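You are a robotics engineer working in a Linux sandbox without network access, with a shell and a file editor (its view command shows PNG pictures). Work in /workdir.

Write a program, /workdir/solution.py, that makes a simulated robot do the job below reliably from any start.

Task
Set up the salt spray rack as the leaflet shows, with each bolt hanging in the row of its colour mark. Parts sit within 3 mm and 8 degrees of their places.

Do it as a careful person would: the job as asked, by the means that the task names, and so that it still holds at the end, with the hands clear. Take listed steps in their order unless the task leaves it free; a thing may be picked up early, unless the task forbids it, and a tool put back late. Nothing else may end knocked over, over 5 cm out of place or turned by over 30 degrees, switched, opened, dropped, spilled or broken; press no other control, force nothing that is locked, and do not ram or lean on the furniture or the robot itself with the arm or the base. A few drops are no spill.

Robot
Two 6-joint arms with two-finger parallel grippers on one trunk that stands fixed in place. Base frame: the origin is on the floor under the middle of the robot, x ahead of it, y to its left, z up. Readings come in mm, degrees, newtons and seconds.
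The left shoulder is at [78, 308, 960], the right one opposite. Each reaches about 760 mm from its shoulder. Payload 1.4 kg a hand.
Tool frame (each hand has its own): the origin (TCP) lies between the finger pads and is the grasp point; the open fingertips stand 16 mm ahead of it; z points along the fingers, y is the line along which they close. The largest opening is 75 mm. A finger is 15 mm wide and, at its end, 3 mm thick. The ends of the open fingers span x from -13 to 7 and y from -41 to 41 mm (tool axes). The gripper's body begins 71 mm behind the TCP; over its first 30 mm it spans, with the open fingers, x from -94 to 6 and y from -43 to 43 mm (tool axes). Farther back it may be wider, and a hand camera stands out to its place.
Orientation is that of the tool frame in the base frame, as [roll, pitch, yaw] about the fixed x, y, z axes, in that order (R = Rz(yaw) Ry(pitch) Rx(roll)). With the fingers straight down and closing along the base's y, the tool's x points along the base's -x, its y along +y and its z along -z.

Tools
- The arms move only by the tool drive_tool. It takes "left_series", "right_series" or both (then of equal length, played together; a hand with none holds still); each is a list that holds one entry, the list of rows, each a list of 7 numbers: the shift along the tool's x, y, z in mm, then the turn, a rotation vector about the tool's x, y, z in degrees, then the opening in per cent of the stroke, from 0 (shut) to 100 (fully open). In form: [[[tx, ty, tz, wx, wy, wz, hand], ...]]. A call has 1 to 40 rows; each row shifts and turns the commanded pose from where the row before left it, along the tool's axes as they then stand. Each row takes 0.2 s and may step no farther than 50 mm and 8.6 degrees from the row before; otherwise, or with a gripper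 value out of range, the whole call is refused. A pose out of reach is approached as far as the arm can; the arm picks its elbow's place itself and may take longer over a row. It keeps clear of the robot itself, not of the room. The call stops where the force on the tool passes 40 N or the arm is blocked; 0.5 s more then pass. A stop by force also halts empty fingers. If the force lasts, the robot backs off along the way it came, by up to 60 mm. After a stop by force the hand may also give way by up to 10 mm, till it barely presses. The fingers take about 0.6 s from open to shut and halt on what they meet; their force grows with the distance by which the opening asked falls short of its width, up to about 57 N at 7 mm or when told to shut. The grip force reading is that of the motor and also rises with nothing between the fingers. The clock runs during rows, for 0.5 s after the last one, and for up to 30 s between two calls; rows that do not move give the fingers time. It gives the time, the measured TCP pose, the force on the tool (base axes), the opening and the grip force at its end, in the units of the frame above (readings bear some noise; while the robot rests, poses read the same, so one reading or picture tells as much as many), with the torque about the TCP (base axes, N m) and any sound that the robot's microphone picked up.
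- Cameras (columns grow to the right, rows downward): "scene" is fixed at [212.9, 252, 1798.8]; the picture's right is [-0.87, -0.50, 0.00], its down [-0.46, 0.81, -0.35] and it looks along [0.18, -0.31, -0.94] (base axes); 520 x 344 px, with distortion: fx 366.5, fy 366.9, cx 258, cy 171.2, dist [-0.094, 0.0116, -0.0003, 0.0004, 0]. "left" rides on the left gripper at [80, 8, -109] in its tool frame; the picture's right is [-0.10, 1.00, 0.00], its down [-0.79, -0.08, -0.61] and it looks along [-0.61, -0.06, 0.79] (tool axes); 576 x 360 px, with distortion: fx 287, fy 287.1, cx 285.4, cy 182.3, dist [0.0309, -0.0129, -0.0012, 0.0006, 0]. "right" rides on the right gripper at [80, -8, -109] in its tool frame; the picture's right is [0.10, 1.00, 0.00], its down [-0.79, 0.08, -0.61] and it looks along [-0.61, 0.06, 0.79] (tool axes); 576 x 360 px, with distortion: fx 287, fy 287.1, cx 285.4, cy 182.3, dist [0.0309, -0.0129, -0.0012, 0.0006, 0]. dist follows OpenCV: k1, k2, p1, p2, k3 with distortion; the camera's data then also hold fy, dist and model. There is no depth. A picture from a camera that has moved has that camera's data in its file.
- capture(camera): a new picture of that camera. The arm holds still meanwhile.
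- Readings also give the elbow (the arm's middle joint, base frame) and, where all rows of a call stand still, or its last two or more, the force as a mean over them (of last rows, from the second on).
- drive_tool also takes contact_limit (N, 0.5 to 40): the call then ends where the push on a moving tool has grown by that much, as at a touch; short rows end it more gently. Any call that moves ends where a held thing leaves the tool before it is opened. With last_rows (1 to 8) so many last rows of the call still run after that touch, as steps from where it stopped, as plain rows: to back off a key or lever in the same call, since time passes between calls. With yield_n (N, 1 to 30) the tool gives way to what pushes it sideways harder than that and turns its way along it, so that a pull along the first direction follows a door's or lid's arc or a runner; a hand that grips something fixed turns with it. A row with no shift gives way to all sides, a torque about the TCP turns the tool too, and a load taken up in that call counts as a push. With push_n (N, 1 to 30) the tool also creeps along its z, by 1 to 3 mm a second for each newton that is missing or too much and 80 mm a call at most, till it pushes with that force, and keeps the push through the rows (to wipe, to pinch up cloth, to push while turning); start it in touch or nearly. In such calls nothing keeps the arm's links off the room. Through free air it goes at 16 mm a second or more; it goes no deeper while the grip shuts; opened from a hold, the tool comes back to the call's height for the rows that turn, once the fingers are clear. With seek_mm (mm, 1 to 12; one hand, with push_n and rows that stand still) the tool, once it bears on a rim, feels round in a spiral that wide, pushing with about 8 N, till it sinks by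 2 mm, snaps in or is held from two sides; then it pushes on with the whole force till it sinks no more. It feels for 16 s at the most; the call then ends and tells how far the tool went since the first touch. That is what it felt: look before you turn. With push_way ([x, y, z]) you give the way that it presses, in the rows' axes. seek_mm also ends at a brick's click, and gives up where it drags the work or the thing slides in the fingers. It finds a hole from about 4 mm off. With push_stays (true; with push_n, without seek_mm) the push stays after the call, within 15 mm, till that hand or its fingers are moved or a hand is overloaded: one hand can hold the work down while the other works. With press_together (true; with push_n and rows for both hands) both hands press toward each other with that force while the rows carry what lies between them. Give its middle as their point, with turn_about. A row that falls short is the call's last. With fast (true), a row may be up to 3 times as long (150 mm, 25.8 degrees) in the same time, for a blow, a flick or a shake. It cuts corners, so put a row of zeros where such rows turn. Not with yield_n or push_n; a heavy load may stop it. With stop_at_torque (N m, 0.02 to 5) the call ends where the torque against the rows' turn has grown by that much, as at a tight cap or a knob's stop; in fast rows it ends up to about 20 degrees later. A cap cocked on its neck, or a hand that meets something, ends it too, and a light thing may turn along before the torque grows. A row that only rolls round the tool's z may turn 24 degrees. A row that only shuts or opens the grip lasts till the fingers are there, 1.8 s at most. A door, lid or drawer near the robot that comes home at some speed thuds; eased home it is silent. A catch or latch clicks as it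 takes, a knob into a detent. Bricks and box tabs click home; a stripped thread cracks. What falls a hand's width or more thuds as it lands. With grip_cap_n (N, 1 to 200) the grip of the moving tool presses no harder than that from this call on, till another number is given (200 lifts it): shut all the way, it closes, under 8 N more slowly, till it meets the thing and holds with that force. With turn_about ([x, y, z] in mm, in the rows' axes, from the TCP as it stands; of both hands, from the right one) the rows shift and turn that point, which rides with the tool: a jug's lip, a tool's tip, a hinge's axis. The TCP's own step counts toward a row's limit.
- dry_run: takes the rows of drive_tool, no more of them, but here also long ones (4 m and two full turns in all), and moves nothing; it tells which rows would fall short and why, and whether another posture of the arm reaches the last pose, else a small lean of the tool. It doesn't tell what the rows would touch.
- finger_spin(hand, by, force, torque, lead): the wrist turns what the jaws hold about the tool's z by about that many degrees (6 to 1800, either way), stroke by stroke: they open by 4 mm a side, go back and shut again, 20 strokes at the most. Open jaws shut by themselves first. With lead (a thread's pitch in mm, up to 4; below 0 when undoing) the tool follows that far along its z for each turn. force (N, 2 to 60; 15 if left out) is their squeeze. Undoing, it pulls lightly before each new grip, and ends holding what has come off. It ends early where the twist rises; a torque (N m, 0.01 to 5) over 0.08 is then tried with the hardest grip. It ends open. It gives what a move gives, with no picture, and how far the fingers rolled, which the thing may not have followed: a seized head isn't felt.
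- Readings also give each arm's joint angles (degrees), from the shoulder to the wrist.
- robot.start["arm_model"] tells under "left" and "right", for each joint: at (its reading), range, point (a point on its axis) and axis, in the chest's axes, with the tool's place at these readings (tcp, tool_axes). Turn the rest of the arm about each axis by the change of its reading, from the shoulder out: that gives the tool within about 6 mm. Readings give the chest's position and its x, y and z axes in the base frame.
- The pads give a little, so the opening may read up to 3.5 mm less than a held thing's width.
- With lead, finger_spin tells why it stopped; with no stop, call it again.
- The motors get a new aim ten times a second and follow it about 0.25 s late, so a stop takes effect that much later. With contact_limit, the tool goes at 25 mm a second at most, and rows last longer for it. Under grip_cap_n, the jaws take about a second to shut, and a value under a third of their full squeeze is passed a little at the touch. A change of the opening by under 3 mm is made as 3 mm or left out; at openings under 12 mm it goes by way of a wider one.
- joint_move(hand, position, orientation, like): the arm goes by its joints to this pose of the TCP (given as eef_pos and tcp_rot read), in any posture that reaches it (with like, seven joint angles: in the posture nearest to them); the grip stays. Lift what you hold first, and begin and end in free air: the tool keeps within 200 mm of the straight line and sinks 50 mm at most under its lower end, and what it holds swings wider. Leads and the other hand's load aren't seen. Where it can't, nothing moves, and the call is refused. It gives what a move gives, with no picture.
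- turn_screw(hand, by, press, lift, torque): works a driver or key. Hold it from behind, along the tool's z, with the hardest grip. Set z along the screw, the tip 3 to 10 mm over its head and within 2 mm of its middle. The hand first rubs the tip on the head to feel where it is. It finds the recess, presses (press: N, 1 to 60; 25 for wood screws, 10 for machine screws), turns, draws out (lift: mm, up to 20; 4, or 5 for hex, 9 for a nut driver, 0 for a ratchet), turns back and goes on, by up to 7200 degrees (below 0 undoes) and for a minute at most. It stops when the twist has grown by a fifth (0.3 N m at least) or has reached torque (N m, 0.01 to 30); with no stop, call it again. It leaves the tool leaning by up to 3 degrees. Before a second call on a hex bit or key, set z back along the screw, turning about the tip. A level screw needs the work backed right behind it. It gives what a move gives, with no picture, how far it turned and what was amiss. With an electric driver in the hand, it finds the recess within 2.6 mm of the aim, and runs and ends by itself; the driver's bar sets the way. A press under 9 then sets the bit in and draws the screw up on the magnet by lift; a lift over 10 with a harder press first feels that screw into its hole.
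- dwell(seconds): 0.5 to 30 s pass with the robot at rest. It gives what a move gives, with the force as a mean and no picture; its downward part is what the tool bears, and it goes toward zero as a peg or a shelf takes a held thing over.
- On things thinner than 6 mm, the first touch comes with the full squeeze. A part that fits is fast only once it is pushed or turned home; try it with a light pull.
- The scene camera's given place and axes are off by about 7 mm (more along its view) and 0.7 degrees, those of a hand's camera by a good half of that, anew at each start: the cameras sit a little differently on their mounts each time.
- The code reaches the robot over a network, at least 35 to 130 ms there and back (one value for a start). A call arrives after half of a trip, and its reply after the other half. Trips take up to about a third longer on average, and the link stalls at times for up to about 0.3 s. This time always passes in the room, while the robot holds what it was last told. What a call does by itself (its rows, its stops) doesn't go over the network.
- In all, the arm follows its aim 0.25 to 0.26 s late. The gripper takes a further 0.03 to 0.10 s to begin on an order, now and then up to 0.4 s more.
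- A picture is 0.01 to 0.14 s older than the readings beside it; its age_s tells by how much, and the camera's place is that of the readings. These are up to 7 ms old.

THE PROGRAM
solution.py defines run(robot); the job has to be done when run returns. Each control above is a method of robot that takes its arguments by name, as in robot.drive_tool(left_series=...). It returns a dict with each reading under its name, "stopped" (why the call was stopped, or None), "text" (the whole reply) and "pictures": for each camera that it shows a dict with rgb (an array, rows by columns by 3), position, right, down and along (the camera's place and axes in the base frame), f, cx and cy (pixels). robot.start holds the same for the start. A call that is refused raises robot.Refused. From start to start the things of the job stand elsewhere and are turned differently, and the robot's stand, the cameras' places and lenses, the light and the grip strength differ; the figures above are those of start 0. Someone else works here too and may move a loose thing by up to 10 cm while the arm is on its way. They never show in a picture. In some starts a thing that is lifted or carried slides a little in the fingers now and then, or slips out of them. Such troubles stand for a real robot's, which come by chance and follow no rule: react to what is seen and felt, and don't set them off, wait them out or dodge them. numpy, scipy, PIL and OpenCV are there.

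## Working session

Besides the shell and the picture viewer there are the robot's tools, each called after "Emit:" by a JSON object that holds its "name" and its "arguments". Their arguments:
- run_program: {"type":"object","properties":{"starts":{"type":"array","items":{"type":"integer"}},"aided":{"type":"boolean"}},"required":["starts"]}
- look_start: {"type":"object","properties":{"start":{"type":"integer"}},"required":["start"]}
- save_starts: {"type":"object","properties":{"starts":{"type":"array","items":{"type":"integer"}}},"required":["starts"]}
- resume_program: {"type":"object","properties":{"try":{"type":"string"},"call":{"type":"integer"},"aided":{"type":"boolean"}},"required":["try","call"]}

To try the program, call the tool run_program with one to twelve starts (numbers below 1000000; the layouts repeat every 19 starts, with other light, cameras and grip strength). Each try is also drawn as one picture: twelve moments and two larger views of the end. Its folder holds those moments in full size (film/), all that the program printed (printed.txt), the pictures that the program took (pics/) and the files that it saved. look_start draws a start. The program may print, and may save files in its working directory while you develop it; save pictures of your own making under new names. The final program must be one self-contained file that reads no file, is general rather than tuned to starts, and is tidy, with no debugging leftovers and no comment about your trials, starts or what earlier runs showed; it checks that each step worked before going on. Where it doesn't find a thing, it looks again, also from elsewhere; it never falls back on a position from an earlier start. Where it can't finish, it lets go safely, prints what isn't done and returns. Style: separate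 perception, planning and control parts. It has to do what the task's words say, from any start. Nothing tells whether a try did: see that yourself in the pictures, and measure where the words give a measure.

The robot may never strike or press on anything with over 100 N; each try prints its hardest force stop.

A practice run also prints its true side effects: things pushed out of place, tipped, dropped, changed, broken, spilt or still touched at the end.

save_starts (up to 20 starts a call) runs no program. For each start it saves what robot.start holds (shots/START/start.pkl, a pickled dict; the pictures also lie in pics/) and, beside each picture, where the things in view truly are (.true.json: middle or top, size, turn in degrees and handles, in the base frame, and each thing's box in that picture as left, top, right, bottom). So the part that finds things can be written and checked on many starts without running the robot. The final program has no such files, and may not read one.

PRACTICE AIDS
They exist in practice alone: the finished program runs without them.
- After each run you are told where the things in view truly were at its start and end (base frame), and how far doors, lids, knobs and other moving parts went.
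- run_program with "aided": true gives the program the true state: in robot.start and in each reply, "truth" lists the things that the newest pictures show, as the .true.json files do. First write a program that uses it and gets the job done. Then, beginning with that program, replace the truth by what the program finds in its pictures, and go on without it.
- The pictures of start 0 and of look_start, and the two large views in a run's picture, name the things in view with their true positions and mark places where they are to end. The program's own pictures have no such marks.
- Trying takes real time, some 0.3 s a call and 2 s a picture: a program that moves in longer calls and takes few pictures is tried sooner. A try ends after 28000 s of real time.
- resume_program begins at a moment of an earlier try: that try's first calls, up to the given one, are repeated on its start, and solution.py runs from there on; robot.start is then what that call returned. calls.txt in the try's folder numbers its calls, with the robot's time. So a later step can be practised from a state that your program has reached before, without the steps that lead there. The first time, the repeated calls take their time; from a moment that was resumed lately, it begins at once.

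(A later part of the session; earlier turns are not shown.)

```bash
cd /workdir && grep -vE "reach \[|arrive|held err|at grip|refit (deck|post|bolt|nut)|None 0.0" runs/020_start130/log.txt | awk '/STEP the collector/{c++} c>=1' | awk '/^    look/{printf "L%s ", $2; next} {print substr($0,1,135)}' | head -110
```

```text
STEP the collector tube (28.0, -98.0, 757.0) try 1
  hop 72.0 take 32.0 direct 1001.4 arm -1 width 32 at 17.0 tilt 40 skew 24 (array([ 350., -508.,  756.]), array([-0., -1.,  0.]))
L92     refit tube 0.79 60 [-0.18  0.38 -0.04  0.   -0.01  0.02]
    gripped 30.9 16.9
L93 L94     inspect  0.55 0.63 30 28 0.8 [-0.24 -0.67 -0.12  0.14 -0.09  0.37] [-1.76 -0.67  1.35 -0.07 -0.17  0.62]
L95     inspect  0.56 0.6 33 31 0.6 [-0.01 -0.04 -0.    0.01  0.01  0.03] [-1.03 -0.24  0.86 -0.06  0.03  0.  ]
    hover 0.0 [-1.77  1.68  8.75  0.4   0.06 -0.1 ]
    lower -1.0 [-0.86 -0.74  0.64 -0.4  -0.05 -0.05] [-2.4, 0.8, 4.3]
L96     refit tube 0.53 62 [-0.09 -6.47  0.67 -0.23  0.03 -0.19]
    placed [6.52 0.3 ]
STEP the collector tube (28.0, -98.0, 757.0) try 2
  hop 10.4 take 6.5 direct 10.4 arm -1 width 32 at 72.0 tilt 25 skew 0 goal
L97     refit tube 0.74 54 [-0.06  2.99  0.03 -0.23  0.   -0.38]
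    gripped 30.9 19.3
L98     inspect  0.57 0.59 45 43 0.4 [ 0.25  0.78  0.01 -0.18  0.08  0.48] [ 0.67  0.67 -0.88 -0.04  0.35  0.49]
L99     inspect  0.55 0.61 44 41 2.7 [ 0.13 -0.02 -0.11  0.    0.08 -0.02] [ 1.58 -0.13 -0.53  0.01  0.4  -0.1 ]
L100     inspect SLID 0.38 0.55 44 37 22.9 [ 0.01 -0.12  0.02  0.03 -0.01 -0.07] [ 9.77 -0.36  2.5   0.02  0.98 -0.31]
L101     inspect  0.54 0.57 37 38 18.0 [-0.01 -0.    0.   -0.   -0.    0.  ] [ 7.    0.15  3.27 -0.01 -0.26  0.07]
    refit base 0.68 54 [-0.58  0.32  0.1  -0.02 -0.03  0.02]
    hover 0.0 [ 1.79 -2.66 17.44 -0.23  0.13 -0.54]
    lower 3 [-1.95  0.17  1.67 -0.16  0.32  0.23] [0.3, -0.5, 1.2]
    lower -1.0 [-1.69 -0.05 -2.54 -0.02  0.35 -0.01] [-2.3, -1.5, 1.3]
L102     refit tube 0.42 46 [-0.35 -0.23  0.63  0.73  0.69 -0.  ]
    placed [1.01 1.  ]
STEP the funnel (28.0, -98.0, 830.5) try 1
  hop 1.9 take 0.8 direct 1.9 arm -1 width 56 at 43.0 tilt 35 skew 0 goal
L103     refit funnel 0.66 127 [ 0.58 -0.65  0.04  0.05  0.13 -0.01]
    gripped 55.8 7.8
L104     inspect  0.61 0.65 99 90 0.3 [ 0.44  0.22 -0.14 -0.14  0.13  0.09] [ 0.09  0.25  0.74 -0.07  0.31  0.16]
L105     inspect  0.66 0.66 99 100 0.4 [-0.04  0.06  0.1  -0.09  0.03  0.07] [-0.52  0.26  1.09 -0.13  0.15  0.36]
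L106     inspect  0.58 0.59 99 100 0.5 [-0.01  0.   -0.02  0.    0.02 -0.  ] [-0.89 -0.02  1.3   0.05  0.01 -0.16]
    refit base 0.31 60 [ 1.48  0.16  0.11 -0.    0.    0.  ]
    hover 0.0 [ 2.17  1.01 20.94 -0.21 -0.11 -0.01]
    lower 3 [11.21  4.59 15.92  1.13 -2.44  0.05] [2.0, 1.4, 4.3]
    lower -1 [14.06  6.83 15.17  1.45 -3.24  0.2 ] [-0.5, -0.1, 3.5]
L107     inspect  0.43 0.58 104 100 1.0 [-3.18  0.12  1.73  0.35 -1.05 -0.13] [-2.09 -0.06 -0.58  0.06 -0.17 -0.2 ]
      seen 0 [18.09  8.7  14.77  1.82 -4.44  0.01]
    lower 3 [-3.14 -3.61  3.05 -0.8   1.43 -0.  ] [0.5, 0.6, 2.2]
    lower -1.0 [-3.03 -2.37  1.21 -0.62  1.3   0.3 ] [2.4, 1.7, 1.3]
L108     refit funnel 0.09 107 [ 0.69 -1.53  0.22  1.83  0.18 -0.32]
the funnel: the funnel does not show where it was set down
STEP the funnel (28.0, -98.0, 830.5) try 2
L109 L110 L111 L112 L113     refit tube 0.11 360 [ 0.59  0.39  0.09 -0.02  0.12  0.02]
    refit funnel 0.1 347 [ 1.94  0.92 -0.56 -1.62 -4.42 -3.  ]
    refit funnel 0.1 347 [ 1.94  0.92 -0.56 -1.62 -4.42 -3.  ]
  examine [ 588. -416.] False funnel 0.5 9 (array([ 619.98, -439.88,  765.31]), array([-0.88,  0.33,  0.34]))
  examine [ 464. -168.] False funnel 1.4 69 (array([ 471.53, -192.71,  774.35]), array([-0.1 , -0.9 ,  0.42]))
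  found funnel None [ 471.53 -192.71  773.86] [-0.1  -0.91  0.41]
STEP the funnel (28.0, -98.0, 830.5) try 3
  hop 6.6 take 5.0 direct 6.6 arm -1 width 56 at 43.0 tilt 33 skew 0 goal
L114     refit funnel 0.61 124 [ 0.1  -0.46 -0.01 -0.6   0.07  0.07]
    gripped 54.1 12.4
L115     inspect  0.63 0.63 96 96 0.4 [ 1.65 -1.12 -0.73  0.79  2.18 -2.12] [ 1.19 -1.15  0.02  0.47  2.25 -2.23]
L116     inspect  0.59 0.61 96 96 0.5 [-0.02 -0.45  0.07  0.32  0.15 -0.32] [-0.68 -0.53  1.17  0.18  0.28 -0.8 ]
L117     inspect  0.53 0.67 96 97 0.9 [ 0.19 -0.02 -0.11  0.03  0.28 -0.02] [-0.42 -0.11  0.84  0.11  1.19 -0.74]
    refit base 0.04 54 [ 0.31  0.05  0.05 -0.    0.    0.  ]
    hover 0.0 [-1.18 -1.05 18.47 -0.55  0.6   0.05]
    lower 3 [-1.05  0.91  1.75  0.05  0.17  0.2 ] [3.0, 2.5, 1.5]
    lower -1.0 [-1.37  0.6  -2.34 -0.1   0.29  0.08] [-1.6, -1.0, 1.5]
L118     refit funnel 0.25 98 [ 0.16  0.29  0.61  1.    0.63 -0.1 ]
the funnel: the funnel does not show where it was set down
STEP the funnel (28.0, -98.0, 830.5) try 4
L119 L120 L121 L122 L123     refit tube 0.15 314 [ 0.42  1.68 -0.07 -0.46 -0.37  0.  ]
    refit funnel 0.13 343 [ 0.54  0.36  0.06 -0.7   0.04  0.38]
    refit funnel 0.13 343 [ 0.54  0.36  0.06 -0.7   0.04  0.38]
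    refit funnel 0.0 59 [ 0.14 -0.07  0.06  0.02  0.01  0.  ]
  examine [ 596. -428.] False funnel 0.7 11 (array([ 615.55, -460.98,  759.61]), array([-0.19,  0.87,  0.45]))
  examine [ 596. -428.] True funnel 0.92 25 (array([ 616.8 , -450.33,  773.66]), array([-0.54,  0.05, -0.84]))
  examine [500. -72.] True funnel 1.3 34 (array([526.76, -88.69, 786.42]), array([-0.07,  0.57,  0.82]))
  found funnel None [526.76 -88.69 786.42] [-0.07  0.57  0.82]
STEP the funnel (28.0, -98.0, 830.5) try 5
  hop 11.0 take 8.0 direct 11.0 arm -1 width 56 at 43.0 tilt 33 skew 0 goal
L124     refit funnel 0.67 31 [ 0.44  0.76 -0.02  0.08 -0.01  0.56]
    gripped 55.4 8.6
L125 L126     inspect  0.38 0.45 48 50 3.2 [-0.08  0.36  0.15 -0.25 -0.11  0.56] [-2.98  0.77  2.48 -0.13 -3.19  0.76]
L127     inspect  0.4 0.49 48 47 1.0 [-0.01  0.08  0.03 -0.03 -0.03  0.05] [-0.84  0.84  1.18 -0.13 -0.71  0.92]
    refit base 0.19 56 [-0.25 -0.47 -0.14  0.   -0.   -0.  ]
    hover 0.0 [-1.8  -0.24 18.34 -0.12  0.3   0.11]
    lower 3 [-0.34  0.17  3.14 -0.06  0.02  0.11] [-0.1, -0.1, 1.8]
    lower -1.0 [-1.    0.69 -1.97  0.07  0.3  -0.02] [0.6, 0.8, 1.7]
L128     refit funnel 0.35 52 [-0.18  0.48 -0.33  0.51 -0.25 -0.14]
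    placed [0.51 0.57]
L129 L130 L131 L132     refit tube 0.21 165 [ 0.31  0.54 -0.03  0.17  0.4   0.01]
    refit funnel 0.06 158 [-1.04  0.43 -0.11 -0.36 -0.5  -0.06]
The rack is set up.
```

```bash
cd /workdir && grep -vE "reach \[|held err|refit (deck|post|base|nut|tube|funnel)|None 0.0|lower|hover" runs/020_start121/log.txt | awk '/STEP a yellow/{c++} /STEP a black/{c=0} c>=1' | awk '/^    look/{printf "L%s ", $2; next} {print substr($0,1,135)}' | head -90
```

```text
STEP a yellow bolt (34, 47.0, 781.7) try 1
  hop 19.1 take 12.3 direct 19.1 arm -1 width 24.0 at 55.0 tilt 5 skew 12 goal
  hop 5.7 take 3.6 direct 5.7 arm -1 width 24.0 at 55.0 tilt 24 skew 0 goal
L116     arrive [ 2.6  -1.05  0.6  -0.46 -0.29 -0.02]
    refit bolt 0.69 87 [ 1.13 -0.24 -0.07  1.15 -0.46  1.71]
    at grip [-1.97 -0.34  0.33] [0.21 0.12 0.15]
    gripped 23.4 51.2
L117     inspect  0.77 0.76 59 59 0.2 [-0.87 -0.98  0.25  1.3   0.28 -0.14] [-0.55 -1.01 -0.16  1.06  0.41 -0.71]
L118     inspect  0.77 0.78 59 59 0.2 [-0.09 -0.02 -0.01  0.11  0.    0.04] [-0.52  0.07  0.63  0.17  0.01  0.34]
L119     inspect  0.65 0.65 59 59 0.4 [-0.04 -0.08 -0.01  0.05 -0.01 -0.01] [-0.83 -0.04  1.13  0.21  0.03  0.29]
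L120     refit bolt 0.63 41 [-0.15  0.41  0.14  0.08 -0.7  -1.52]
    placed [0.7  1.67]
STEP a yellow bolt (-34, 47.0, 781.7) try 1
  hop 14.9 take 7.0 direct 14.9 arm -1 width 26.8 at 55.0 tilt 5 skew 0 goal
L121     arrive [ 0.72 -0.72  0.04  0.31  0.38  0.27]
a yellow bolt: the bolt is not where it was
STEP a yellow bolt (-34, 47.0, 781.7) try 2
L122 L123 L124 L125 L126     refit bolt 0.6 187 [ 0.16 -0.05  0.06 -0.02 -0.09  0.25]
    refit bolt 0.6 240 [-0.47 -0.64  0.02 -0.57  0.42  0.37]
  found bolt yellow [ 190.99 -166.46  776.34] [0.01 0.   1.  ]
STEP a yellow bolt (-34, 47.0, 781.7) try 3
  hop 15.1 take 7.2 direct 15.1 arm -1 width 26.8 at 55.0 tilt 6 skew 0 goal
L127     arrive [0.94 0.14 1.77 0.46 0.03 0.14]
    at grip [-0.08  1.07  0.94] [-0.14  0.15  0.22]
a yellow bolt: a move was stopped: stopped in row 1 (right hand): the force on the tool passed its limit at 40 N (the readings are from
STEP a yellow bolt (-34, 47.0, 781.7) try 4
  hop 19.5 take 11.6 direct 19.5 arm -1 width 26.8 at 55.0 tilt 6 skew 0 goal
L128     arrive [-1.11 -1.44 -0.15 -0.25  0.06  0.27]
    at grip [-1.05  0.62 -0.2 ] [ 0.18  0.38 -0.41]
    gripped 0.0 39.7
a yellow bolt: the fingers missed the bolt
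STEP a yellow bolt (-34, 47.0, 781.7) try 5
L129 L130 L131 L132 L133     refit bolt 0.61 222 [-0.25  0.22  0.35  0.4   0.6  -1.26]
    refit bolt 0.07 199 [ -0.68  -1.03  -0.03   1.16   0.03 -17.07]
    refit bolt 0.23 83 [ 1.82 -0.04  0.17 -0.49  1.87 14.82]
    refit bolt 0.18 72 [ 0.67  0.27  0.34 -0.82  1.2  -3.96]
    refit bolt 0.19 108 [ 0.63  0.73  0.33 -2.03  1.56 29.8 ]
    refit bolt 0.13 171 [-0.3  -0.32 -0.56  0.   -0.85  9.97]
    refit bolt 0.08 137 [ 1.09 -0.24  0.19  0.7   1.36  6.18]
    refit bolt 0.08 177 [ -0.8   -0.07  -0.58   0.35  -1.73 -14.04]
    refit bolt 0.18 97 [-0.31 -0.09 -0.74 -0.81 -1.45 21.68]
  examine [ 208. -100.] False bolt 1.22 39 (array([ 209.3 , -108.13,  750.46]), array([0.07, 0.99, 0.07]))
  found bolt yellow [ 209.3  -108.13  750.89] [0.07 0.99 0.09]
STEP a yellow bolt (-34, 47.0, 781.7) try 6
  hop 72.5 take 24.5 direct 1002.2 arm -1 width 60.0 at 30.0 tilt 7 skew 0 (array([ 187., -513.,  748.]), array([ 0.7 , -0.7 ,  0.09]))
L134     arrive [ 0.06  0.69 -0.26 -0.01 -0.44 -0.2 ]
a yellow bolt: the bolt is not where it was
STEP a yellow bolt (-34, 47.0, 781.7) try 7
L135 L136 L137 L138 L139     refit bolt 0.62 147 [-0.15 -0.14 -0.16  0.13  0.41 -0.43]
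    refit bolt 0.56 122 [-0.42  0.29 -0.    0.38 -0.43  0.97]
    refit bolt 0.62 137 [-0.2   0.18 -0.16  0.4   0.22  0.03]
    refit bolt 0.61 126 [ 0.05  0.11 -0.05  0.36 -0.14 -0.07]
    refit bolt 0.59 310 [-0.36 -0.11  0.11  0.09  0.06 -0.42]
  found bolt yellow [ 209.21 -108.27  751.05] [0.08 0.99 0.09]
STEP a yellow bolt (-34, 47.0, 781.7) try 8
  hop 65.4 take 17.5 direct 1003.8 arm -1 width 60.0 at 30.0 tilt 7 skew 0 (array([ 187., -513.,  748.]), array([ 0.7 , -0.7 ,  0.09]))
L140     arrive [ 1.71  1.66  0.09  0.05 -0.36  0.03]
    at grip [ 0.06 -0.78  1.41] [-0.01  0.27 -0.22]
    gripped 59.4 51.1
L141 L142 L143     inspect  0.43 0.54 57 58 0.9 [ 0.02  0.04  0.01 -0.03  0.01  0.06] [0.78 0.36 0.09 0.04 0.8  1.11]
L144     refit bolt 0.63 79 [ 0.57  0.37 -0.35  0.42  0.61 -0.81]
    placed [0.84 1.1 ]
STEP a yellow bolt (-34, 47.0, 781.7) try 9
  hop 23.1 take 10.3 direct 23.1 arm -1 width 27.7 at 55.0 tilt 31 skew 0 goal
L145     arrive [-0.36  1.23 -2.45  0.03  0.47  0.27]
    refit bolt 0.65 89 [-0.22  0.36 -0.01  0.03 -0.06  0.85]
    at grip [-0.42 -0.93 -0.98] [ 0.17  0.42 -0.15]
    gripped 26.7 50.9
L146     inspect  0.57 0.58 66 69 0.6 [ 0.03 -0.86  0.28  0.48 -0.24 -1.03] [-0.51 -0.8   0.63  0.24 -1.86 -1.1 ]
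L147     inspect  0.59 0.61 66 77 0.3 [-0.07  0.06  0.09 -0.09 -0.1   0.02] [-0.31  0.02  0.36 -0.07 -0.7  -0.16]
L148     inspect  0.53 0.63 66 77 0.9 [ 0.    0.02  0.02 -0.   -0.02  0.  ] [-0.92 -0.02  1.63  0.08 -2.83 -0.18]
L149     refit bolt 0.56 54 [-0.14  0.68  0.46  0.96  0.15  0.57]
    placed [0.47 1.13]
```

```bash
cd /workdir; ls; wc -l src/*.py; ls runs | tail -20
```

```text
__pycache__
dev
old
pics
runs
shots
solution.py
src
start0
v
   245 src/a_geometry.py
   140 src/b_hand.py
   182 src/b_models.py
   182 src/c_vision.py
   214 src/d_world.py
   267 src/e_detect.py
   144 src/e_scene.py
    76 src/f_plan.py
   229 src/f_task.py
   107 src/g_arm.py
   270 src/h_worker.py
   198 src/i_job.py
  2254 total
016_start97
016_start99
017_start102
018_start102
019_start114
019_start117
019_start121
019_start122
019_start124
019_start128
019_start129
019_start130
020_start114
020_start118
020_start121
020_start125
020_start126
020_start130
020_start131
020_start132
```

```bash
cd /workdir; cat src/e_scene.py
```

```text
# ======================================================================================
# Perception: what is known of the work place
# ======================================================================================

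FLOOR = Body(None, Pose())


class Site:
    """A place for a part on a carrier body.

    depth: how far the part goes in; slide: how far above its seat it may be let go;
    lands: the pose in which it comes to rest, if it is let go leaning."""

    def __init__(self, carrier, local, depth=0., slide=0., lands=None):
        self.carrier, self.local, self.depth, self.slide, self.lands = carrier, local, depth, slide, lands

    @property
    def pose(self):
        return self.carrier.pose @ self.local

    def error(self, part):
        """How far the part is from sitting here, in mm and in degrees."""
        poses = part.pose @ part.kind.alike
        turns = norm(turn_of(poses.R @ self.pose.R.T)) if part.kind.period else angle(poses.axis, self.pose.axis)
        return vec(norm(part.middle - self.pose(part.kind.middle)), turns.min())

    def is_blocked(self, kind, body):
        """Whether a body lies in, over or under the place that a part of this kind takes up here."""
        return Relief([body]).gap(self.pose(kind.skin) * [1, 1, 0]).min() < 0


class World:
    """The fixtures and all parts that are not in a hand.

    lost: parts that did not show where they were thought to be; hints: places to search first;
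    demand: how sure a find has to be, which eases as searches fail."""

    def __init__(self, board):
        self.board = board
        self.fixtures = [Body(shape(), board) for shape in (table_shape, board_shape, base_shape)]
        _, self.block, self.base = self.fixtures
        self.platform = Body(PLATFORM, Pose())
        self.leaflet = self.cloth = None
        self.lost, self.hints, self.demand = [], [], 1.
        self.parts = [Part(POST, board @ Pose(None, (x, y, BOARD_Z + 2))) for x, y in POST_SEATS]
        self.parts.append(Part(DECK, board @ Pose(None, DECK_SEAT)))

    @property
    def busy(self):
        """Leaflet, the robot's platform and cloth; till the leaflet is found, the whole strip in which it may stand counts."""
        leaflet = self.leaflet or Body(leaflet_shape(390), self.board @ Pose(None, (LEAFLET_X - 15, 0, 0)))
        return [leaflet, self.platform] + ([self.cloth] if self.cloth else [])

    def landmarks(self):
        """What a hand's camera finds its place by."""
        return self.fixtures + [part for part in self.parts if part.kind is DECK or part.snug]

    def others(self, *without):
        return self.busy + [part for part in self.parts if part not in without]

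    def relief(self, *without):
        return Relief(self.fixtures + self.others(*without) + self.lost)

    def refit(self, body, views, shift=(1.5, 1.5, .5), turn=(1, 1, 6), screens=(), least=.34, sight=15):
        """Fits a body anew: True if it shows where it was thought to be, None if it is out of sight."""
        screens = [other for other in (*self.fixtures, *self.others(body), *screens)
                   if other.shape is not body.shape or other.pose is not body.pose]
        belief = information(shift, turn)
        fit = fit_body(body.shape, body.pose, views, belief, screens)
        if fit.visible < sight:
            return None
        if fit.traced < .5:
            fit = max([fit] + [fit_body(body.shape, start, views, belief, screens, prior=body.pose)
                               for start in scatter(body.pose, np.linalg.inv(belief), 9)[1:]],
                      key=lambda option: option.traced)
        print('    refit', body.kind.name if isinstance(body, Part) else 'base', round(fit.traced, 2), round(fit.visible), body.pose.twist_to(fit.pose))  # DEBUG
        if fit.traced > least:
            body.pose = fit.pose
        return fit.traced > least

    def lose(self, part):
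        if part in self.parts:
            self.parts.remove(part)
        self.lost.append(part)
        self.hints.append(part.middle)

    def audit(self, views, parts):
        """Checks these parts against the views that were taken near them."""
        for part in parts:
            near = [view for view in views if norm(view.pose.p - part.middle) < 420 and view.sees(part.middle)]
            if len(near) > 1 and self.refit(part, near, (1.5, 1.5, .5), (1, 1, 3)) is False:
                self.lose(part)

    def missing(self):
        """The kinds of the parts whose place is not known."""
        known = [part.kind for part in self.parts]
        return [kind for kind in KINDS for _ in range(kind.count - known.count(kind))]

    def discover(self, views, berths, thorough):
        """Searches the views for the missing parts: where they were, in the berths (parts posed where
        one may be stuck), then anywhere. Gives the places that need a closer look."""
        self.leaflet = self.leaflet or find_leaflet(views, self.board)
        self.cloth = self.cloth or find_cloth(views, self.board, self.fixtures)
        for guess in (*self.lost, *berths):
            if (guess.kind in self.missing() and all(norm(guess.middle - part.middle) > 12 for part in self.parts)
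                    and self.refit(guess, views, (2, 2, 1), (2, 2, 20), least=.4, sight=50)):
                guess.studied = True
                self.adopt([guess], views)
        if not self.missing():
            return []
        ground = Relief(self.fixtures + self.busy[:1] + [part for part in self.parts if part.kind is DECK])
        found, doubts = find_parts(views, self.missing(), self.fixtures + self.parts, self.busy, ground,
                                   self.demand, thorough)
        for part in found:
            part.pose = levelled(part, ground)
        self.adopt(found, views)
        self.demand = max(self.demand - .05 * (not found), .78)
        return doubts

    def adopt(self, found, views):
        """Takes in parts that were found; each bolt gets one of the finishes that are missing."""
        screens = self.fixtures + self.others() + found
        known = [part.finish for part in self.parts]
        open_ = [finish for finish in FINISHES for _ in range(2 - known.count(finish))]
        tones = [(part, tone(views, part, self.board, screens)) for part in found if part.kind is BOLT]
        tones = [(part, BOLT_TONES[part.finish] if seen is None else seen)
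                 for part, seen in tones if seen is not None or part.finish in open_]
        finishes = sort_by_tone([seen for _, seen in tones], open_, BOLT_TONES)
        for index, finish in finishes.items():
            tones[index][0].finish = finish
        self.parts += [part for part in found if part.kind is not BOLT] + [tones[index][0] for index in finishes]
        self.lost = [part for part in self.lost if part not in self.parts and part.kind in self.missing()]
        for part in found: print('  found', part.kind.name, part.finish, part.middle, part.pose.axis)  # DEBUG

    def read_marks(self, views):
        """The row that is marked for each finish; None unless all three marks show."""
        marks = [Body(Shape().box(MARK_X - 7, MARK_X + 7, DECK_Y + row - 15, DECK_Y + row + 15, BASE_Z - .1, BASE_Z),
                      self.board) for row in ROWS]
        tones = [tone(views, mark, self.board, self.fixtures + self.others()) for mark in marks]
        if any(seen is None for seen in tones):
            return None
        return {finish: ROWS[index] for index, finish in sort_by_tone(tones, FINISHES, MARK_TONES).items()}
```

```bash
cd /workdir; cat src/h_worker.py
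```

```text
# ======================================================================================
# Control: one hand at work
# ======================================================================================

RESTING = information((1, 1, .25), (1, 1, 2))
SETTLED = information(.45, .7)
STEADY = information(.12, .2)


class Worker:
    """An arm with its camera: looks, takes and sets down.

    held: the part in the hand, posed in the tool frame; origin: the site from which it was taken;
    width: the opening at which it was gripped; traced: how well it last showed in that pose;
    astride: whether the fingers have gone down to a part and not drawn back from it yet."""

    def __init__(self, robot, name, world):
        self.robot, self.world = robot, world
        self.arm = Arm(robot, name)
        self.tracker = self.arm.tracker
        self.camera = HandCamera(self.tracker)
        self.held = self.origin = None
        self.width = self.traced = 0.
        self.astride = False
        self.rng = np.random.default_rng(1)

    def picture(self):
        reply = self.robot.capture(camera=self.arm.name)
        self.truth = reply.get('truth')  # DEBUG
        return reply['pictures'][self.arm.name]

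    def carried(self):
        """The held part as a body in the room, in a list."""
        return [Part(self.held.kind, self.arm.pose @ self.held.pose, self.held.finish)] if self.held else []

    def calibrate(self):
        shots = []
        for opening in (FULL_OPENING, 40, 0):
            self.arm.grip(opening)
            shots.append((self.picture(), self.arm.opening))
        self.camera.calibrate(shots, self.arm.reading)

    def look(self):
        """A view with its true pose; view.placed tells whether landmarks were seen in it."""
        before = self.arm.pose  # DEBUG
        landmarks = self.world.landmarks()
        view, view.placed = self.camera.locate(self.picture(), self.arm.opening, landmarks,
                                               self.world.others(*landmarks) + self.carried())
        self.world.platform.pose = self.tracker.ends()[0]
        note('look', self, view, round(view.fit.share, 2), round(view.fit.visible), before.twist_to(self.arm.pose))  # DEBUG
        return view

    def go(self, joints, opening=None):
        """Travels to joint readings by a clear route."""
        if self.arm.kinematics.slack(joints) < 0:
            raise Trouble('a place is out of reach')
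        opening = self.arm.order if opening is None else opening
        widest = max(self.arm.opening, opening)
        load = self.held.pose(self.held.kind.skin[::4]) if self.held else None
        relief = self.world.relief()
        route = plan_route(relief, self.tracker, self.arm.joints, joints, widest, load)
        if route is None and self.arm.pose.p[2] < CEILING + 30:
            self.arm.slide([self.arm.pose.shifted(40 * UP)])
            route = plan_route(relief, self.tracker, self.arm.joints, joints, widest, load)
        if route is None:
            raise Trouble('there is no clear route')
        self.arm.travel(route, opening)

    def arrive(self, pose, opening):
        """Travels to a pose and gives a view from there; goes on and looks again while that shows the hand off it."""
        self.go(self.tracker.readings(pose), opening)
        view = self.look()
        for _ in range(2):
            print('    arrive', self.arm.pose.twist_to(pose))  # DEBUG
            if norm(self.arm.pose.p - pose.p) > 6:
                self.arm.slide([pose], 6)
                view = self.look()
            else: break  # DEBUG
        return view

    def park(self):
        """Takes the hand up and out to its side, clear of the work and of the other arm, facing the rack."""
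        joints = self.arm.kinematics.inverse(Pose(tool_turn(-35 * self.arm.side), (250, 470 * self.arm.side, 1010)))
        if abs(self.arm.joints - joints).max() > 5:
            self.go(joints)

    def survey(self, targets, limit, near=330.):
        """Views of the targets from several sides."""
        views = []
        for joints in plan_views(self.world, self.tracker, self.camera.sample, targets, limit, self.rng, near):
            try:
                self.go(joints, 0)
            except Trouble:
                continue
            views.append(self.look())
        return [view for view in views if view.placed]

    def has_dropped(self):
        return self.arm.opening < self.width - 5.5

    def inspect(self, belief, rests_at=None):
        """Looks, and finds how the held part sits in the fingers; gives the view and whether the part has slid.

        rests_at is the height of the part's middle where something is felt to bear it."""
        if self.has_dropped():
            raise Trouble(f'the {self.held.kind.name} has slipped out')
        view = self.look()
        self.held.pose = rolled(self.held, self.arm.opening)
        if rests_at is not None:
            part = self.carried()[0]
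            self.held.pose = self.arm.pose.inv() @ part.pose.shifted(np.clip(.7 * (rests_at - part.middle[2]), -2, 2) * UP)
        self.held.pose, self.traced, slid = fit_held(self.held, view, self.camera.mount, belief,
                                                     self.world.fixtures + self.world.others(), self.traced)
        check_held(self)  # DEBUG
        return view, slid

    def pick(self, hop):
        """Takes a part and lifts it clear."""
        world, arm, part = self.world, self.arm, hop.part
        relief, planned = world.relief(part), part.pose @ hop.take
        opening = roomy_opening(relief, planned, hop.opening, arm.side)
        view = self.arrive(planned.shifted(-STAND_OFF * planned.axis), opening)
        if not world.refit(part, [view]) and not part.studied:
            world.lose(part)
            raise Trouble(f'the {part.kind.name} is not where it was')
        if (norm(planned.twist_to(part.pose @ hop.take).reshape(2, 3)) > (5, 10)).any():
            raise Trouble(f'the {part.kind.name} has moved')
        self.astride = True
        if not self.grasp(part.pose @ hop.take, hop.width, part.kind.force):
            world.lose(part)
            arm.grip(opening)
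            raise Trouble(f'the fingers missed the {part.kind.name}')
        world.parts.remove(part)
        self.held = Part(part.kind, squeezed(part.kind, arm.pose.inv() @ part.pose, hop.hold, arm.opening), part.finish)
        self.width, self.traced = arm.opening, 0.
        self.origin = Site(FLOOR, part.pose, max(way_out(relief, part) - 16, 0))
        self.inspect(RESTING, part.middle[2])
        arm.reach(arm.pose.shifted((self.origin.depth + 18) * UP), 8, 6)

    def grasp(self, tool, width, force):
        """Comes along the open fingers to the tool's pose and shuts them; True if they hold something that wide."""
        arm, lead = self.arm, np.zeros(3)
        arm.slide([tool.shifted(-22 * tool.axis)], 6)
        for attempt in range(6):
            arm.slide([tool.shifted(lead - 14 * tool.axis), tool.shifted(lead)], 4, free=False)
            miss = tool.p - arm.pose.p
            print('    at grip', miss @ tool.R, turn_of(tool.R.T @ arm.pose.R))  # DEBUG
            if (abs(miss @ tool.R) < vec(2.4, 2.4, 2) + .4 * attempt).all():
                arm.grip(0, force)
                print('    gripped', arm.opening, arm.reply[arm.name + '_finger_force'])  # DEBUG
                return width - 6 < arm.opening < width + 4
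            lead += np.clip(.7 * miss, -4, 4)
        return False

    def let_go(self, part):
        """Opens the fingers and leaves the held part to the world, as this body."""
        arm = self.arm
        opening = (self.width if self.has_dropped() else arm.opening) + RELEASE_PLAY + 2
        arm.grip(roomy_opening(self.world.relief(), arm.pose, opening, arm.side))
        self.held = None
        self.world.parts.append(part)

    def withdraw(self):
        """Draws the open fingers back along themselves."""
        if self.astride:
            self.astride = False
            self.arm.slide([self.arm.pose.shifted(-STAND_OFF * self.arm.pose.axis)], 8)

    def put(self, site):
        """Sets the held part down at a site, lets go and draws back."""
        world, arm = self.world, self.arm
        relief = world.relief()
        self.inspect(SETTLED)
        for _ in range(3):
            cost, spin = plan_put(relief, self.tracker, self.held, arm.opening, site)
            if cost >= CROWDED:
                raise Trouble(f'the hand does not fit where the {self.held.kind.name} is to go')
            above = (site.pose @ spin).shifted((site.depth + 24) * UP) @ self.held.pose.inv()
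            self.go(self.tracker.readings(above))
            arm.slide([above.shifted(-14 * UP)], 4)
            view, slid = self.inspect(STEADY)
            if not slid:
                break
        carrier = Body(site.carrier.shape, site.carrier.pose)
        if site.depth and site.carrier is not FLOOR:
            world.refit(carrier, [view], (1, 1, .3), (.05, .05, .3), self.carried())
        self.insert(carrier.pose @ site.local @ spin, site)
        self.release(site)

    def height_over(self, seat):
        """How far the held part still has to sink to a seat."""
        skin = self.held.kind.skin
        return ((self.arm.pose @ self.held.pose)(skin) - seat(skin))[:, 2].mean()

    def lower(self, aim, seat, start, floor):
        """Lowers the held part over its aim, from a height over the seat toward the floor, a little at a time.
        Gives the height at which it came to rest."""
        heights, height = [start + 9, max(start - 8, floor - 1)], np.inf
        for _ in range(12):
            self.arm.slide([aim.shifted(rise * UP) @ self.held.pose.inv() for rise in heights], 3.5, free=False)
            before, height = height, self.height_over(seat)
            print('    lower', round(heights[-1], 1), seat.twist_to(self.arm.pose @ self.held.pose), self.arm.reply[self.arm.name + '_wrist_force'])  # DEBUG
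            if height < floor + 1.5 or before - height < 1.2 and (height - heights[-1] > 10 or height < floor + 4):
                break
            heights = [min(max(height - 13, floor - 1), heights[-1] - 4)]
        return height

    def insert(self, seat, site):
        """Brings the held part down to a seat, or as far as the fingers have room. Where it meets the rim of
        its hole or its pin, it is checked for a slide, lifted, aimed anew and lowered again, in widening circles."""
        floor = release_height(self.world.relief(), seat @ self.held.pose.inv(), self.arm.opening, self.arm.side)
        lead = np.zeros(6)
        print('    hover', round(floor, 1), seat.twist_to(self.arm.pose @ self.held.pose))  # DEBUG
        for attempt in range(16 if site.depth else 2):
            trial = np.append(circle(np.clip(.35 * (attempt - 2), 0, 2.5), 0, 1, phase=137 * attempt), np.zeros(3))
            height = self.lower(seat.moved(lead + trial), seat, site.depth, floor)
            if height < floor + max(4, site.depth / 5) + (attempt > 3) * site.slide / 2 + 3 * (not site.depth):
                return
            self.traced = 1. if attempt else self.traced
            if 1.5 < abs(height - site.depth) < 13:
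                self.inspect(RESTING, seat(self.held.kind.middle)[2] + site.depth)
            else:
                self.inspect(STEADY)
            error = seat.twist_to(self.arm.pose @ self.held.pose) - trial
            print('      seen', attempt, error + trial)  # DEBUG
            lead -= np.clip(error * vec(.6, .6, 0, .3, .3, .5), -3, 3)
        if self.world.missing():
            self.world.hints.append(seat(self.held.kind.middle))
        raise Trouble(f'the {self.held.kind.name} does not go into its place')

    def release(self, site):
        """Lets go, draws back along the fingers and checks that the part stands at the site."""
        world, part = self.world, Part(self.held.kind, site.lands or site.pose, self.held.finish)
        self.let_go(part)
        self.withdraw()
        doubt = (1.5, 1.5, 1) if site.depth else (4, 4, 1), (1.5, 1.5, 6)
        shows = world.refit(part, [self.look()], *doubt)
        if shows is None:
            shows = world.refit(part, self.survey(part.crown, 3, 200), *doubt)
        if not shows:
            world.lose(part)
            raise Trouble(f'the {part.kind.name} does not show where it was set down')
        print('    placed', site.error(part))  # DEBUG
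        if part.kind is POST and site.carrier is world.base and (site.error(part) < (2, 3)).all():
            part.pose, part.snug = site.pose, True

    def recover(self):
        """After trouble: sets down what the hand still holds, or notes where it has left the hand, and draws back."""
        world, arm, tried = self.world, self.arm, []
        while self.held:
            arm.play([arm.command] * 4)
            part, relief, foot = self.carried()[0], world.relief(), arm.kinematics.foot
            options = [(5, self.origin)] + stations(world, relief, part, foot) + drop_places(world, relief, part, foot)
            options = [(price + plan_put(relief, self.tracker, self.held, arm.opening, site)[0], site)
                       for price, site in options if all(norm(site.pose.p - other.pose.p) > 1 for other in tried)]
            cost, site = min(options, key=lambda option: option[0], default=(CROWDED, None))
            if self.has_dropped() or cost >= CROWDED or len(tried) > 3:
                part.pose = part.pose.shifted(-max(relief.gap(part.pose(part.kind.skin)).min(), 0) * UP)
                self.let_go(part)
                world.lose(part)
                break
            tried.append(site)
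            try:
                arm.reach(arm.pose.shifted(way_out(relief, part) * UP), 8, 6)
                self.put(site)
            except Trouble as trouble:
                print(trouble)
        self.withdraw()
```

```bash
cd /workdir; cat src/i_job.py; cat src/g_arm.py
```

```text
# ======================================================================================
# The job
# ======================================================================================

class Step:
    """One part of the rack: its kind and finish, and where it belongs in the base's frame."""

    def __init__(self, name, kind, place, depth, slide=0., finish=None, rests_on=None):
        self.name, self.kind, self.place, self.depth, self.slide = name, kind, place, depth, slide
        self.finish, self.rests_on = finish, rests_on
        self.tries = self.failures = 0
        self.passed = False

    def suits(self, part):
        return part.kind is self.kind and part.finish == self.finish

    def nominal(self, world):
        return Site(world.base, Pose(None, self.place), self.depth, self.slide)

    def part(self, world):
        """The part that sits in this step's place, if any. The first tries have to meet narrower limits."""
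        limits = (3, 6.2) if self.passed or self.tries > 4 else (2.7, 4)
        return next((part for part in world.parts
                     if self.suits(part) and (self.nominal(world).error(part) < limits).all()), None)

    def site(self, world):
        """The place, tied to the part that carries it."""
        site, carrier = self.nominal(world), self.rests_on and self.rests_on.part(world)
        if carrier is None:
            return site
        seat = self.rests_on.nominal(world).pose
        spins = carrier.pose @ carrier.kind.alike
        carrier.pose = spins[norm(turn_of(spins.R @ seat.R.T)).argmin()]
        return Site(carrier, seat.inv() @ site.pose, self.depth, self.slide)


def leaflet_steps(rows):
    """The steps in the leaflet's order; rows tells the row that is marked for each finish."""
    deck = Step('the deck', DECK, (0, DECK_Y, DECK_Z), 10)
    tube = Step('the collector tube', TUBE, (*SOCKET, BASE_Z - 11), 11)
    return [*(Step('a nut', NUT, (x, y, BASE_Z), 20, 6) for x, y in PINS),
            *(Step('a post', POST, (x, y, BASE_Z - 10), 10) for x, y in POST_HOLES), deck,
            *(Step(f'a {finish} bolt', BOLT, (x, DECK_Y + rows[finish], DECK_Z - 42.3), 50, 8, finish, deck)
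              for finish in FINISHES for x in (34, -34)),
            tube, Step('the funnel', FUNNEL, (*SOCKET, 830.5), 11, rests_on=tube)]


class Job:
    """Finds the things, and brings them to their places one after the other."""

    TRIES = 14

    def __init__(self, robot, board):
        self.world = World(board)
        self.workers = [Worker(robot, name, self.world) for name in ('left', 'right')]
        self.steps = []
        self.rng = np.random.default_rng(2)

    def take_turn(self, worker):
        """Gives the work place to one arm."""
        for other in self.workers:
            if other is not worker:
                other.park()
        return worker

    def survey(self, worker, area, limit, near=330.):
        """Views of an area (x0, x1, y0, y1 in the board's frame)."""
        targets = self.world.board(grid(*area, 0, 30).reshape(-1, 3))
        targets[:, 2] = np.clip(15 - self.world.relief().gap(targets), 775, 850)
        return self.take_turn(worker).survey(targets, limit, near)

    def berths(self):
        """Parts, posed in all the holes and seats in which one may have come to sit."""
        seats = [(kind, (*hole, BOARD_Z)) for kind in (BOLT, POST) for hole in BLOCK_HOLES]
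        seats += [(POST, (*seat, BOARD_Z + 2)) for seat in POST_SEATS]
        seats += [(DECK, DECK_SEAT), (TUBE, (*TUBE_SEAT, BOARD_Z)), (FUNNEL, (*FUNNEL_SEAT, BOARD_Z))]
        return ([Part(step.kind, step.site(self.world).pose) for step in self.steps]
                + [Part(kind, self.world.board @ Pose(None, place)) for kind, place in seats])

    def digest(self, views, hints):
        """Checks the known parts against the views and looks for the missing ones; keeps so many new hints."""
        world = self.world
        roofed = any(step.kind is DECK and step.part(world) for step in self.steps)
        world.audit(views, [part for part in world.parts if not (roofed and part.kind is POST)])
        doubts = world.discover(views, self.berths(), thorough=bool(self.steps))
        world.hints = world.hints + doubts[:hints] if world.missing() else []

    def look_around(self):
        left, right = self.workers
        for worker in self.workers:
            worker.park()
            worker.calibrate()
        views, rows = [], None
        for _ in range(3):
            views += self.survey(left, (-100, 160, -100, 380), 4) + self.survey(right, (-190, 190, -520, -40), 8)
            self.digest(views, 2)
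            rows = self.world.read_marks(views)
            if rows and self.world.leaflet:
                break
        if not rows:
            raise Trouble('the colour marks do not show')
        self.steps = leaflet_steps(rows)

    def search(self):
        """Looks closely at the first hint or, if there is none, all over the table."""
        left, right = self.workers
        if self.world.hints:
            x, y, _ = self.world.board.inv()(self.world.hints.pop(0))
            self.digest(self.survey(left if y > 60 else right, (x - 105, x + 105, y - 105, y + 105), 5, 260), 0)
        else:
            self.digest(self.survey(left, (-220, 200, -40, 560), 6) + self.survey(right, (-220, 200, -580, 40), 10), 2)

    def plan(self, step, parts, loose):
        """The next carry for a step: of a loose part that is in its place, else of one of these parts,
        else, if none can be gripped, of a loose neighbour."""
        def whim(count):
            return self.rng.uniform(0, min(4 * step.failures, 12), count)

        trackers, site = [worker.tracker for worker in self.workers], step.site(self.world)
        blockers = [part for part in loose if site.is_blocked(step.kind, part)]
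        strays = [part for part in blockers if part not in parts or len(blockers) > 1]
        parts = [part for part in parts if part in blockers] or parts
        neighbours = [other for other in loose if other.kind is not DECK
                      and any(0 < norm(other.middle - part.middle) < 90 for part in parts)]
        for choice, goal in ((strays, None), (parts, site), (neighbours, None)):
            hops = [hop for hop in (plan_hop(self.world, trackers, part, goal, whim) for part in choice) if hop]
            if hops:
                return min(hops, key=lambda hop: hop.cost)
        raise Trouble(f'there is no way to grip {step.name}')

    def work_on(self, step):
        """One search or one carry toward getting a step done."""
        world = self.world
        placed = [other.part(world) for other in self.steps]
        loose = [part for part in world.parts if part not in placed]
        parts = [part for part in loose if step.suits(part)]
        if world.hints or not parts or any(step.nominal(world).is_blocked(step.kind, part) for part in world.lost):
            return self.search()
        hop = self.plan(step, parts, loose)
        worker = self.take_turn(next(worker for worker in self.workers if worker.tracker is hop.tracker))
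        try:
            worker.pick(hop)
            worker.put(hop.site)
        finally:
            worker.recover()

    def undone(self):
        for step in self.steps:
            step.passed = step.part(self.world) is not None
        return [step for step in self.steps if not step.passed]

    def build(self):
        """Works on the first step that is not done, till all are."""
        while self.undone():
            step = self.undone()[0]
            step.tries += 1
            if step.tries > self.TRIES:
                raise Trouble(f'too many tries for {step.name}')
            print('STEP', step.name, step.place, 'try', step.tries)  # DEBUG
            if step.failures > 6: raise Trouble('debug cap')  # DEBUG
            try:
                self.work_on(step)
            except Trouble as trouble:
                print(f'{step.name}: {trouble}')
                step.failures += 1

    def run(self):
        try:
            self.look_around()
            for _ in range(3):
                self.build()
                self.digest(self.survey(self.workers[1], (-60, 60, -130, 130), 4, 240), 0)
                if not self.undone():
                    break
        except Trouble as trouble:
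            print('Giving up:', trouble)
        for worker in self.workers:
            try:
                worker.park()
            except Trouble as trouble:
                print(f'The {worker.arm.name} hand is not parked: {trouble}')
        for step in self.undone():
            print('Not done:', step.name)
        print('The rack is set up.' if self.steps and not self.undone() else 'The rack is not finished.')


def run(robot):
    """Finds the board, in the scene's picture or else in the hands' pictures, and does the job."""
    remember_truth(robot)  # DEBUG
    board = None
    for camera in ('scene', 'scene', 'right', 'left'):
        board = board or find_board(View(robot.capture(camera=camera)['pictures'][camera]))
    if board is None:
        print('The rack is not begun: its board does not show.')
    else:
        Job(robot, board).run()


# ======================================================================================
# Control: one arm
# ======================================================================================

class Arm:
    """Drives one arm by joint readings, with its joints' friction and sag allowed for."""

    def __init__(self, robot, name):
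        self.robot, self.name = robot, name
        self.side = 1 if name == 'left' else -1
        self.kinematics = Kinematics(self.side)
        self.tracker = HandTracker(self.kinematics)
        self.lean, self.order = np.zeros(6), FULL_OPENING
        self._read(robot.start)
        self.command = self.joints

    def _read(self, reply):
        self.reply = reply  # DEBUG
        turn = Rotation.from_euler('xyz', reply[self.name + '_tcp_rot'], degrees=True).as_matrix()
        self.reading = Pose(turn, reply[self.name + '_eef_pos'])
        self.joints = self.kinematics.inverse(self.reading)
        if np.isnan(self.joints).any():
            self.joints = np.delete(reply[self.name + '_joint angles'], 2)
        self.opening = reply[self.name + '_opening']
        self.tracker.follow(self.joints, self.lean)

    @property
    def pose(self):
        """The true pose of the tool."""
        return self.tracker.pose()

    def play(self, commands, opening=None, **options):
        """Sends joint commands as rows, one after the other."""
        if opening is not None:
            self.order = float(np.clip(opening, 0, FULL_OPENING))
        rows, last = [], self.kinematics.forward(self.command)
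        for command in commands:
            twist = last.twist_to(self.kinematics.forward(command))
            count = 1 + int(max(norm(twist[:3]) / 48, norm(twist[3:]) / 8.3))
            for _ in range(count):
                rows.append([float(v) for v in (*(twist.reshape(2, 3) @ last.R / count).ravel(),
                                                self.order / FULL_OPENING * 100)])
                last = last.moved(twist / count)
        for first in range(0, len(rows), 40):
            reply = self.robot.drive_tool(**{self.name + '_series': [rows[first:first + 40]]}, **options)
            self._read(reply)
            if reply['stopped'] or 'out of reach' in reply['text']:
                self.command = self.joints
                raise Trouble(f"a move was stopped: {reply['stopped'] or 'it was out of reach'}")
        self.command = commands[-1]

    def friction(self, joints):
        """How far each joint trails its command; the shoulder trails more the farther out the hand is."""
        reach = norm((self.kinematics.forward(joints).p - self.kinematics.foot)[:2])
        return vec(.3, .3 + reach / 600, .5, .55, .5, .4)

    def trace(self, path, opening=None, free=True):
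        """Follows joint readings row by row, leading each joint by its friction.

        Where the path ends in free air, what it falls short by is allowed for in the next moves."""
        commands, at, driven = [], self.joints, np.zeros(6)
        for goal in path:
            moving = abs(goal - at) > .08
            driven, at = np.where(moving, np.sign(goal - at), driven), np.where(moving, goal, at)
            commands.append(goal + driven * self.friction(goal))
        self.lean = np.where(driven, driven, self.lean)
        self.play(commands + commands[-1:], opening)
        miss = norm(self.reading.p - self.kinematics.forward(path[-1]).p)
        log_trace(self, path, driven, free)  # DEBUG
        if free:
            self.command = self.command + (self.joints - path[-1]) * max(.5, 1 - 4 / max(miss, 1))

    def travel(self, waypoints, opening, speed=36.):
        """Follows straight joint lines at an eased pace (speed in mm a row)."""
        dense = np.vstack([joint_line(a, b, .5) for a, b in zip(waypoints, waypoints[1:])])
        tool = self.kinematics.forward(dense)
        turning = np.maximum(angle(tool.axis[1:], tool.axis[:-1]), angle(tool.R[1:, :, 0], tool.R[:-1, :, 0]))
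        length = np.append(0, np.cumsum(np.maximum(norm(np.diff(tool.p, axis=0)), 5 * turning) + 1e-6))
        count = 2 + int(length[-1] / speed)
        pace = np.minimum(1, np.minimum(np.arange(count) + 1, count - np.arange(count)) / 2.5)
        marks = np.cumsum(pace) / pace.sum() * length[-1]
        self.trace(np.column_stack([np.interp(marks, length, column) for column in dense.T]), opening)

    def slide(self, poses, step=10., free=True):
        """Moves the tool along straight lines through true poses (step in mm a row)."""
        path = []
        for start, goal in zip([self.pose, *poses], poses):
            twist = start.twist_to(goal)
            shares = np.linspace(0, 1, 2 + int(max(norm(twist[:3]), 4 * norm(twist[3:])) / step))[1:]
            path += [self.tracker.readings(start.moved(share * twist)) for share in shares]
        if not np.isfinite(path).all():
            raise Trouble('a place is out of reach')
        self.trace(path, free=free)

    def reach(self, goal, step=10., within=3.):
        """Slides to a pose in free air, and again till it is there."""
        for _ in range(4):
            self.slide([goal], step)
            print('    reach', self.pose.twist_to(goal))  # DEBUG
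            if norm(self.pose.p - goal.p) < within:
                break

    def grip(self, opening, force=200):
        """Opens or shuts the fingers, pressing with that force at the most."""
        self.play([self.command] * 2, opening, grip_cap_n=force)
```

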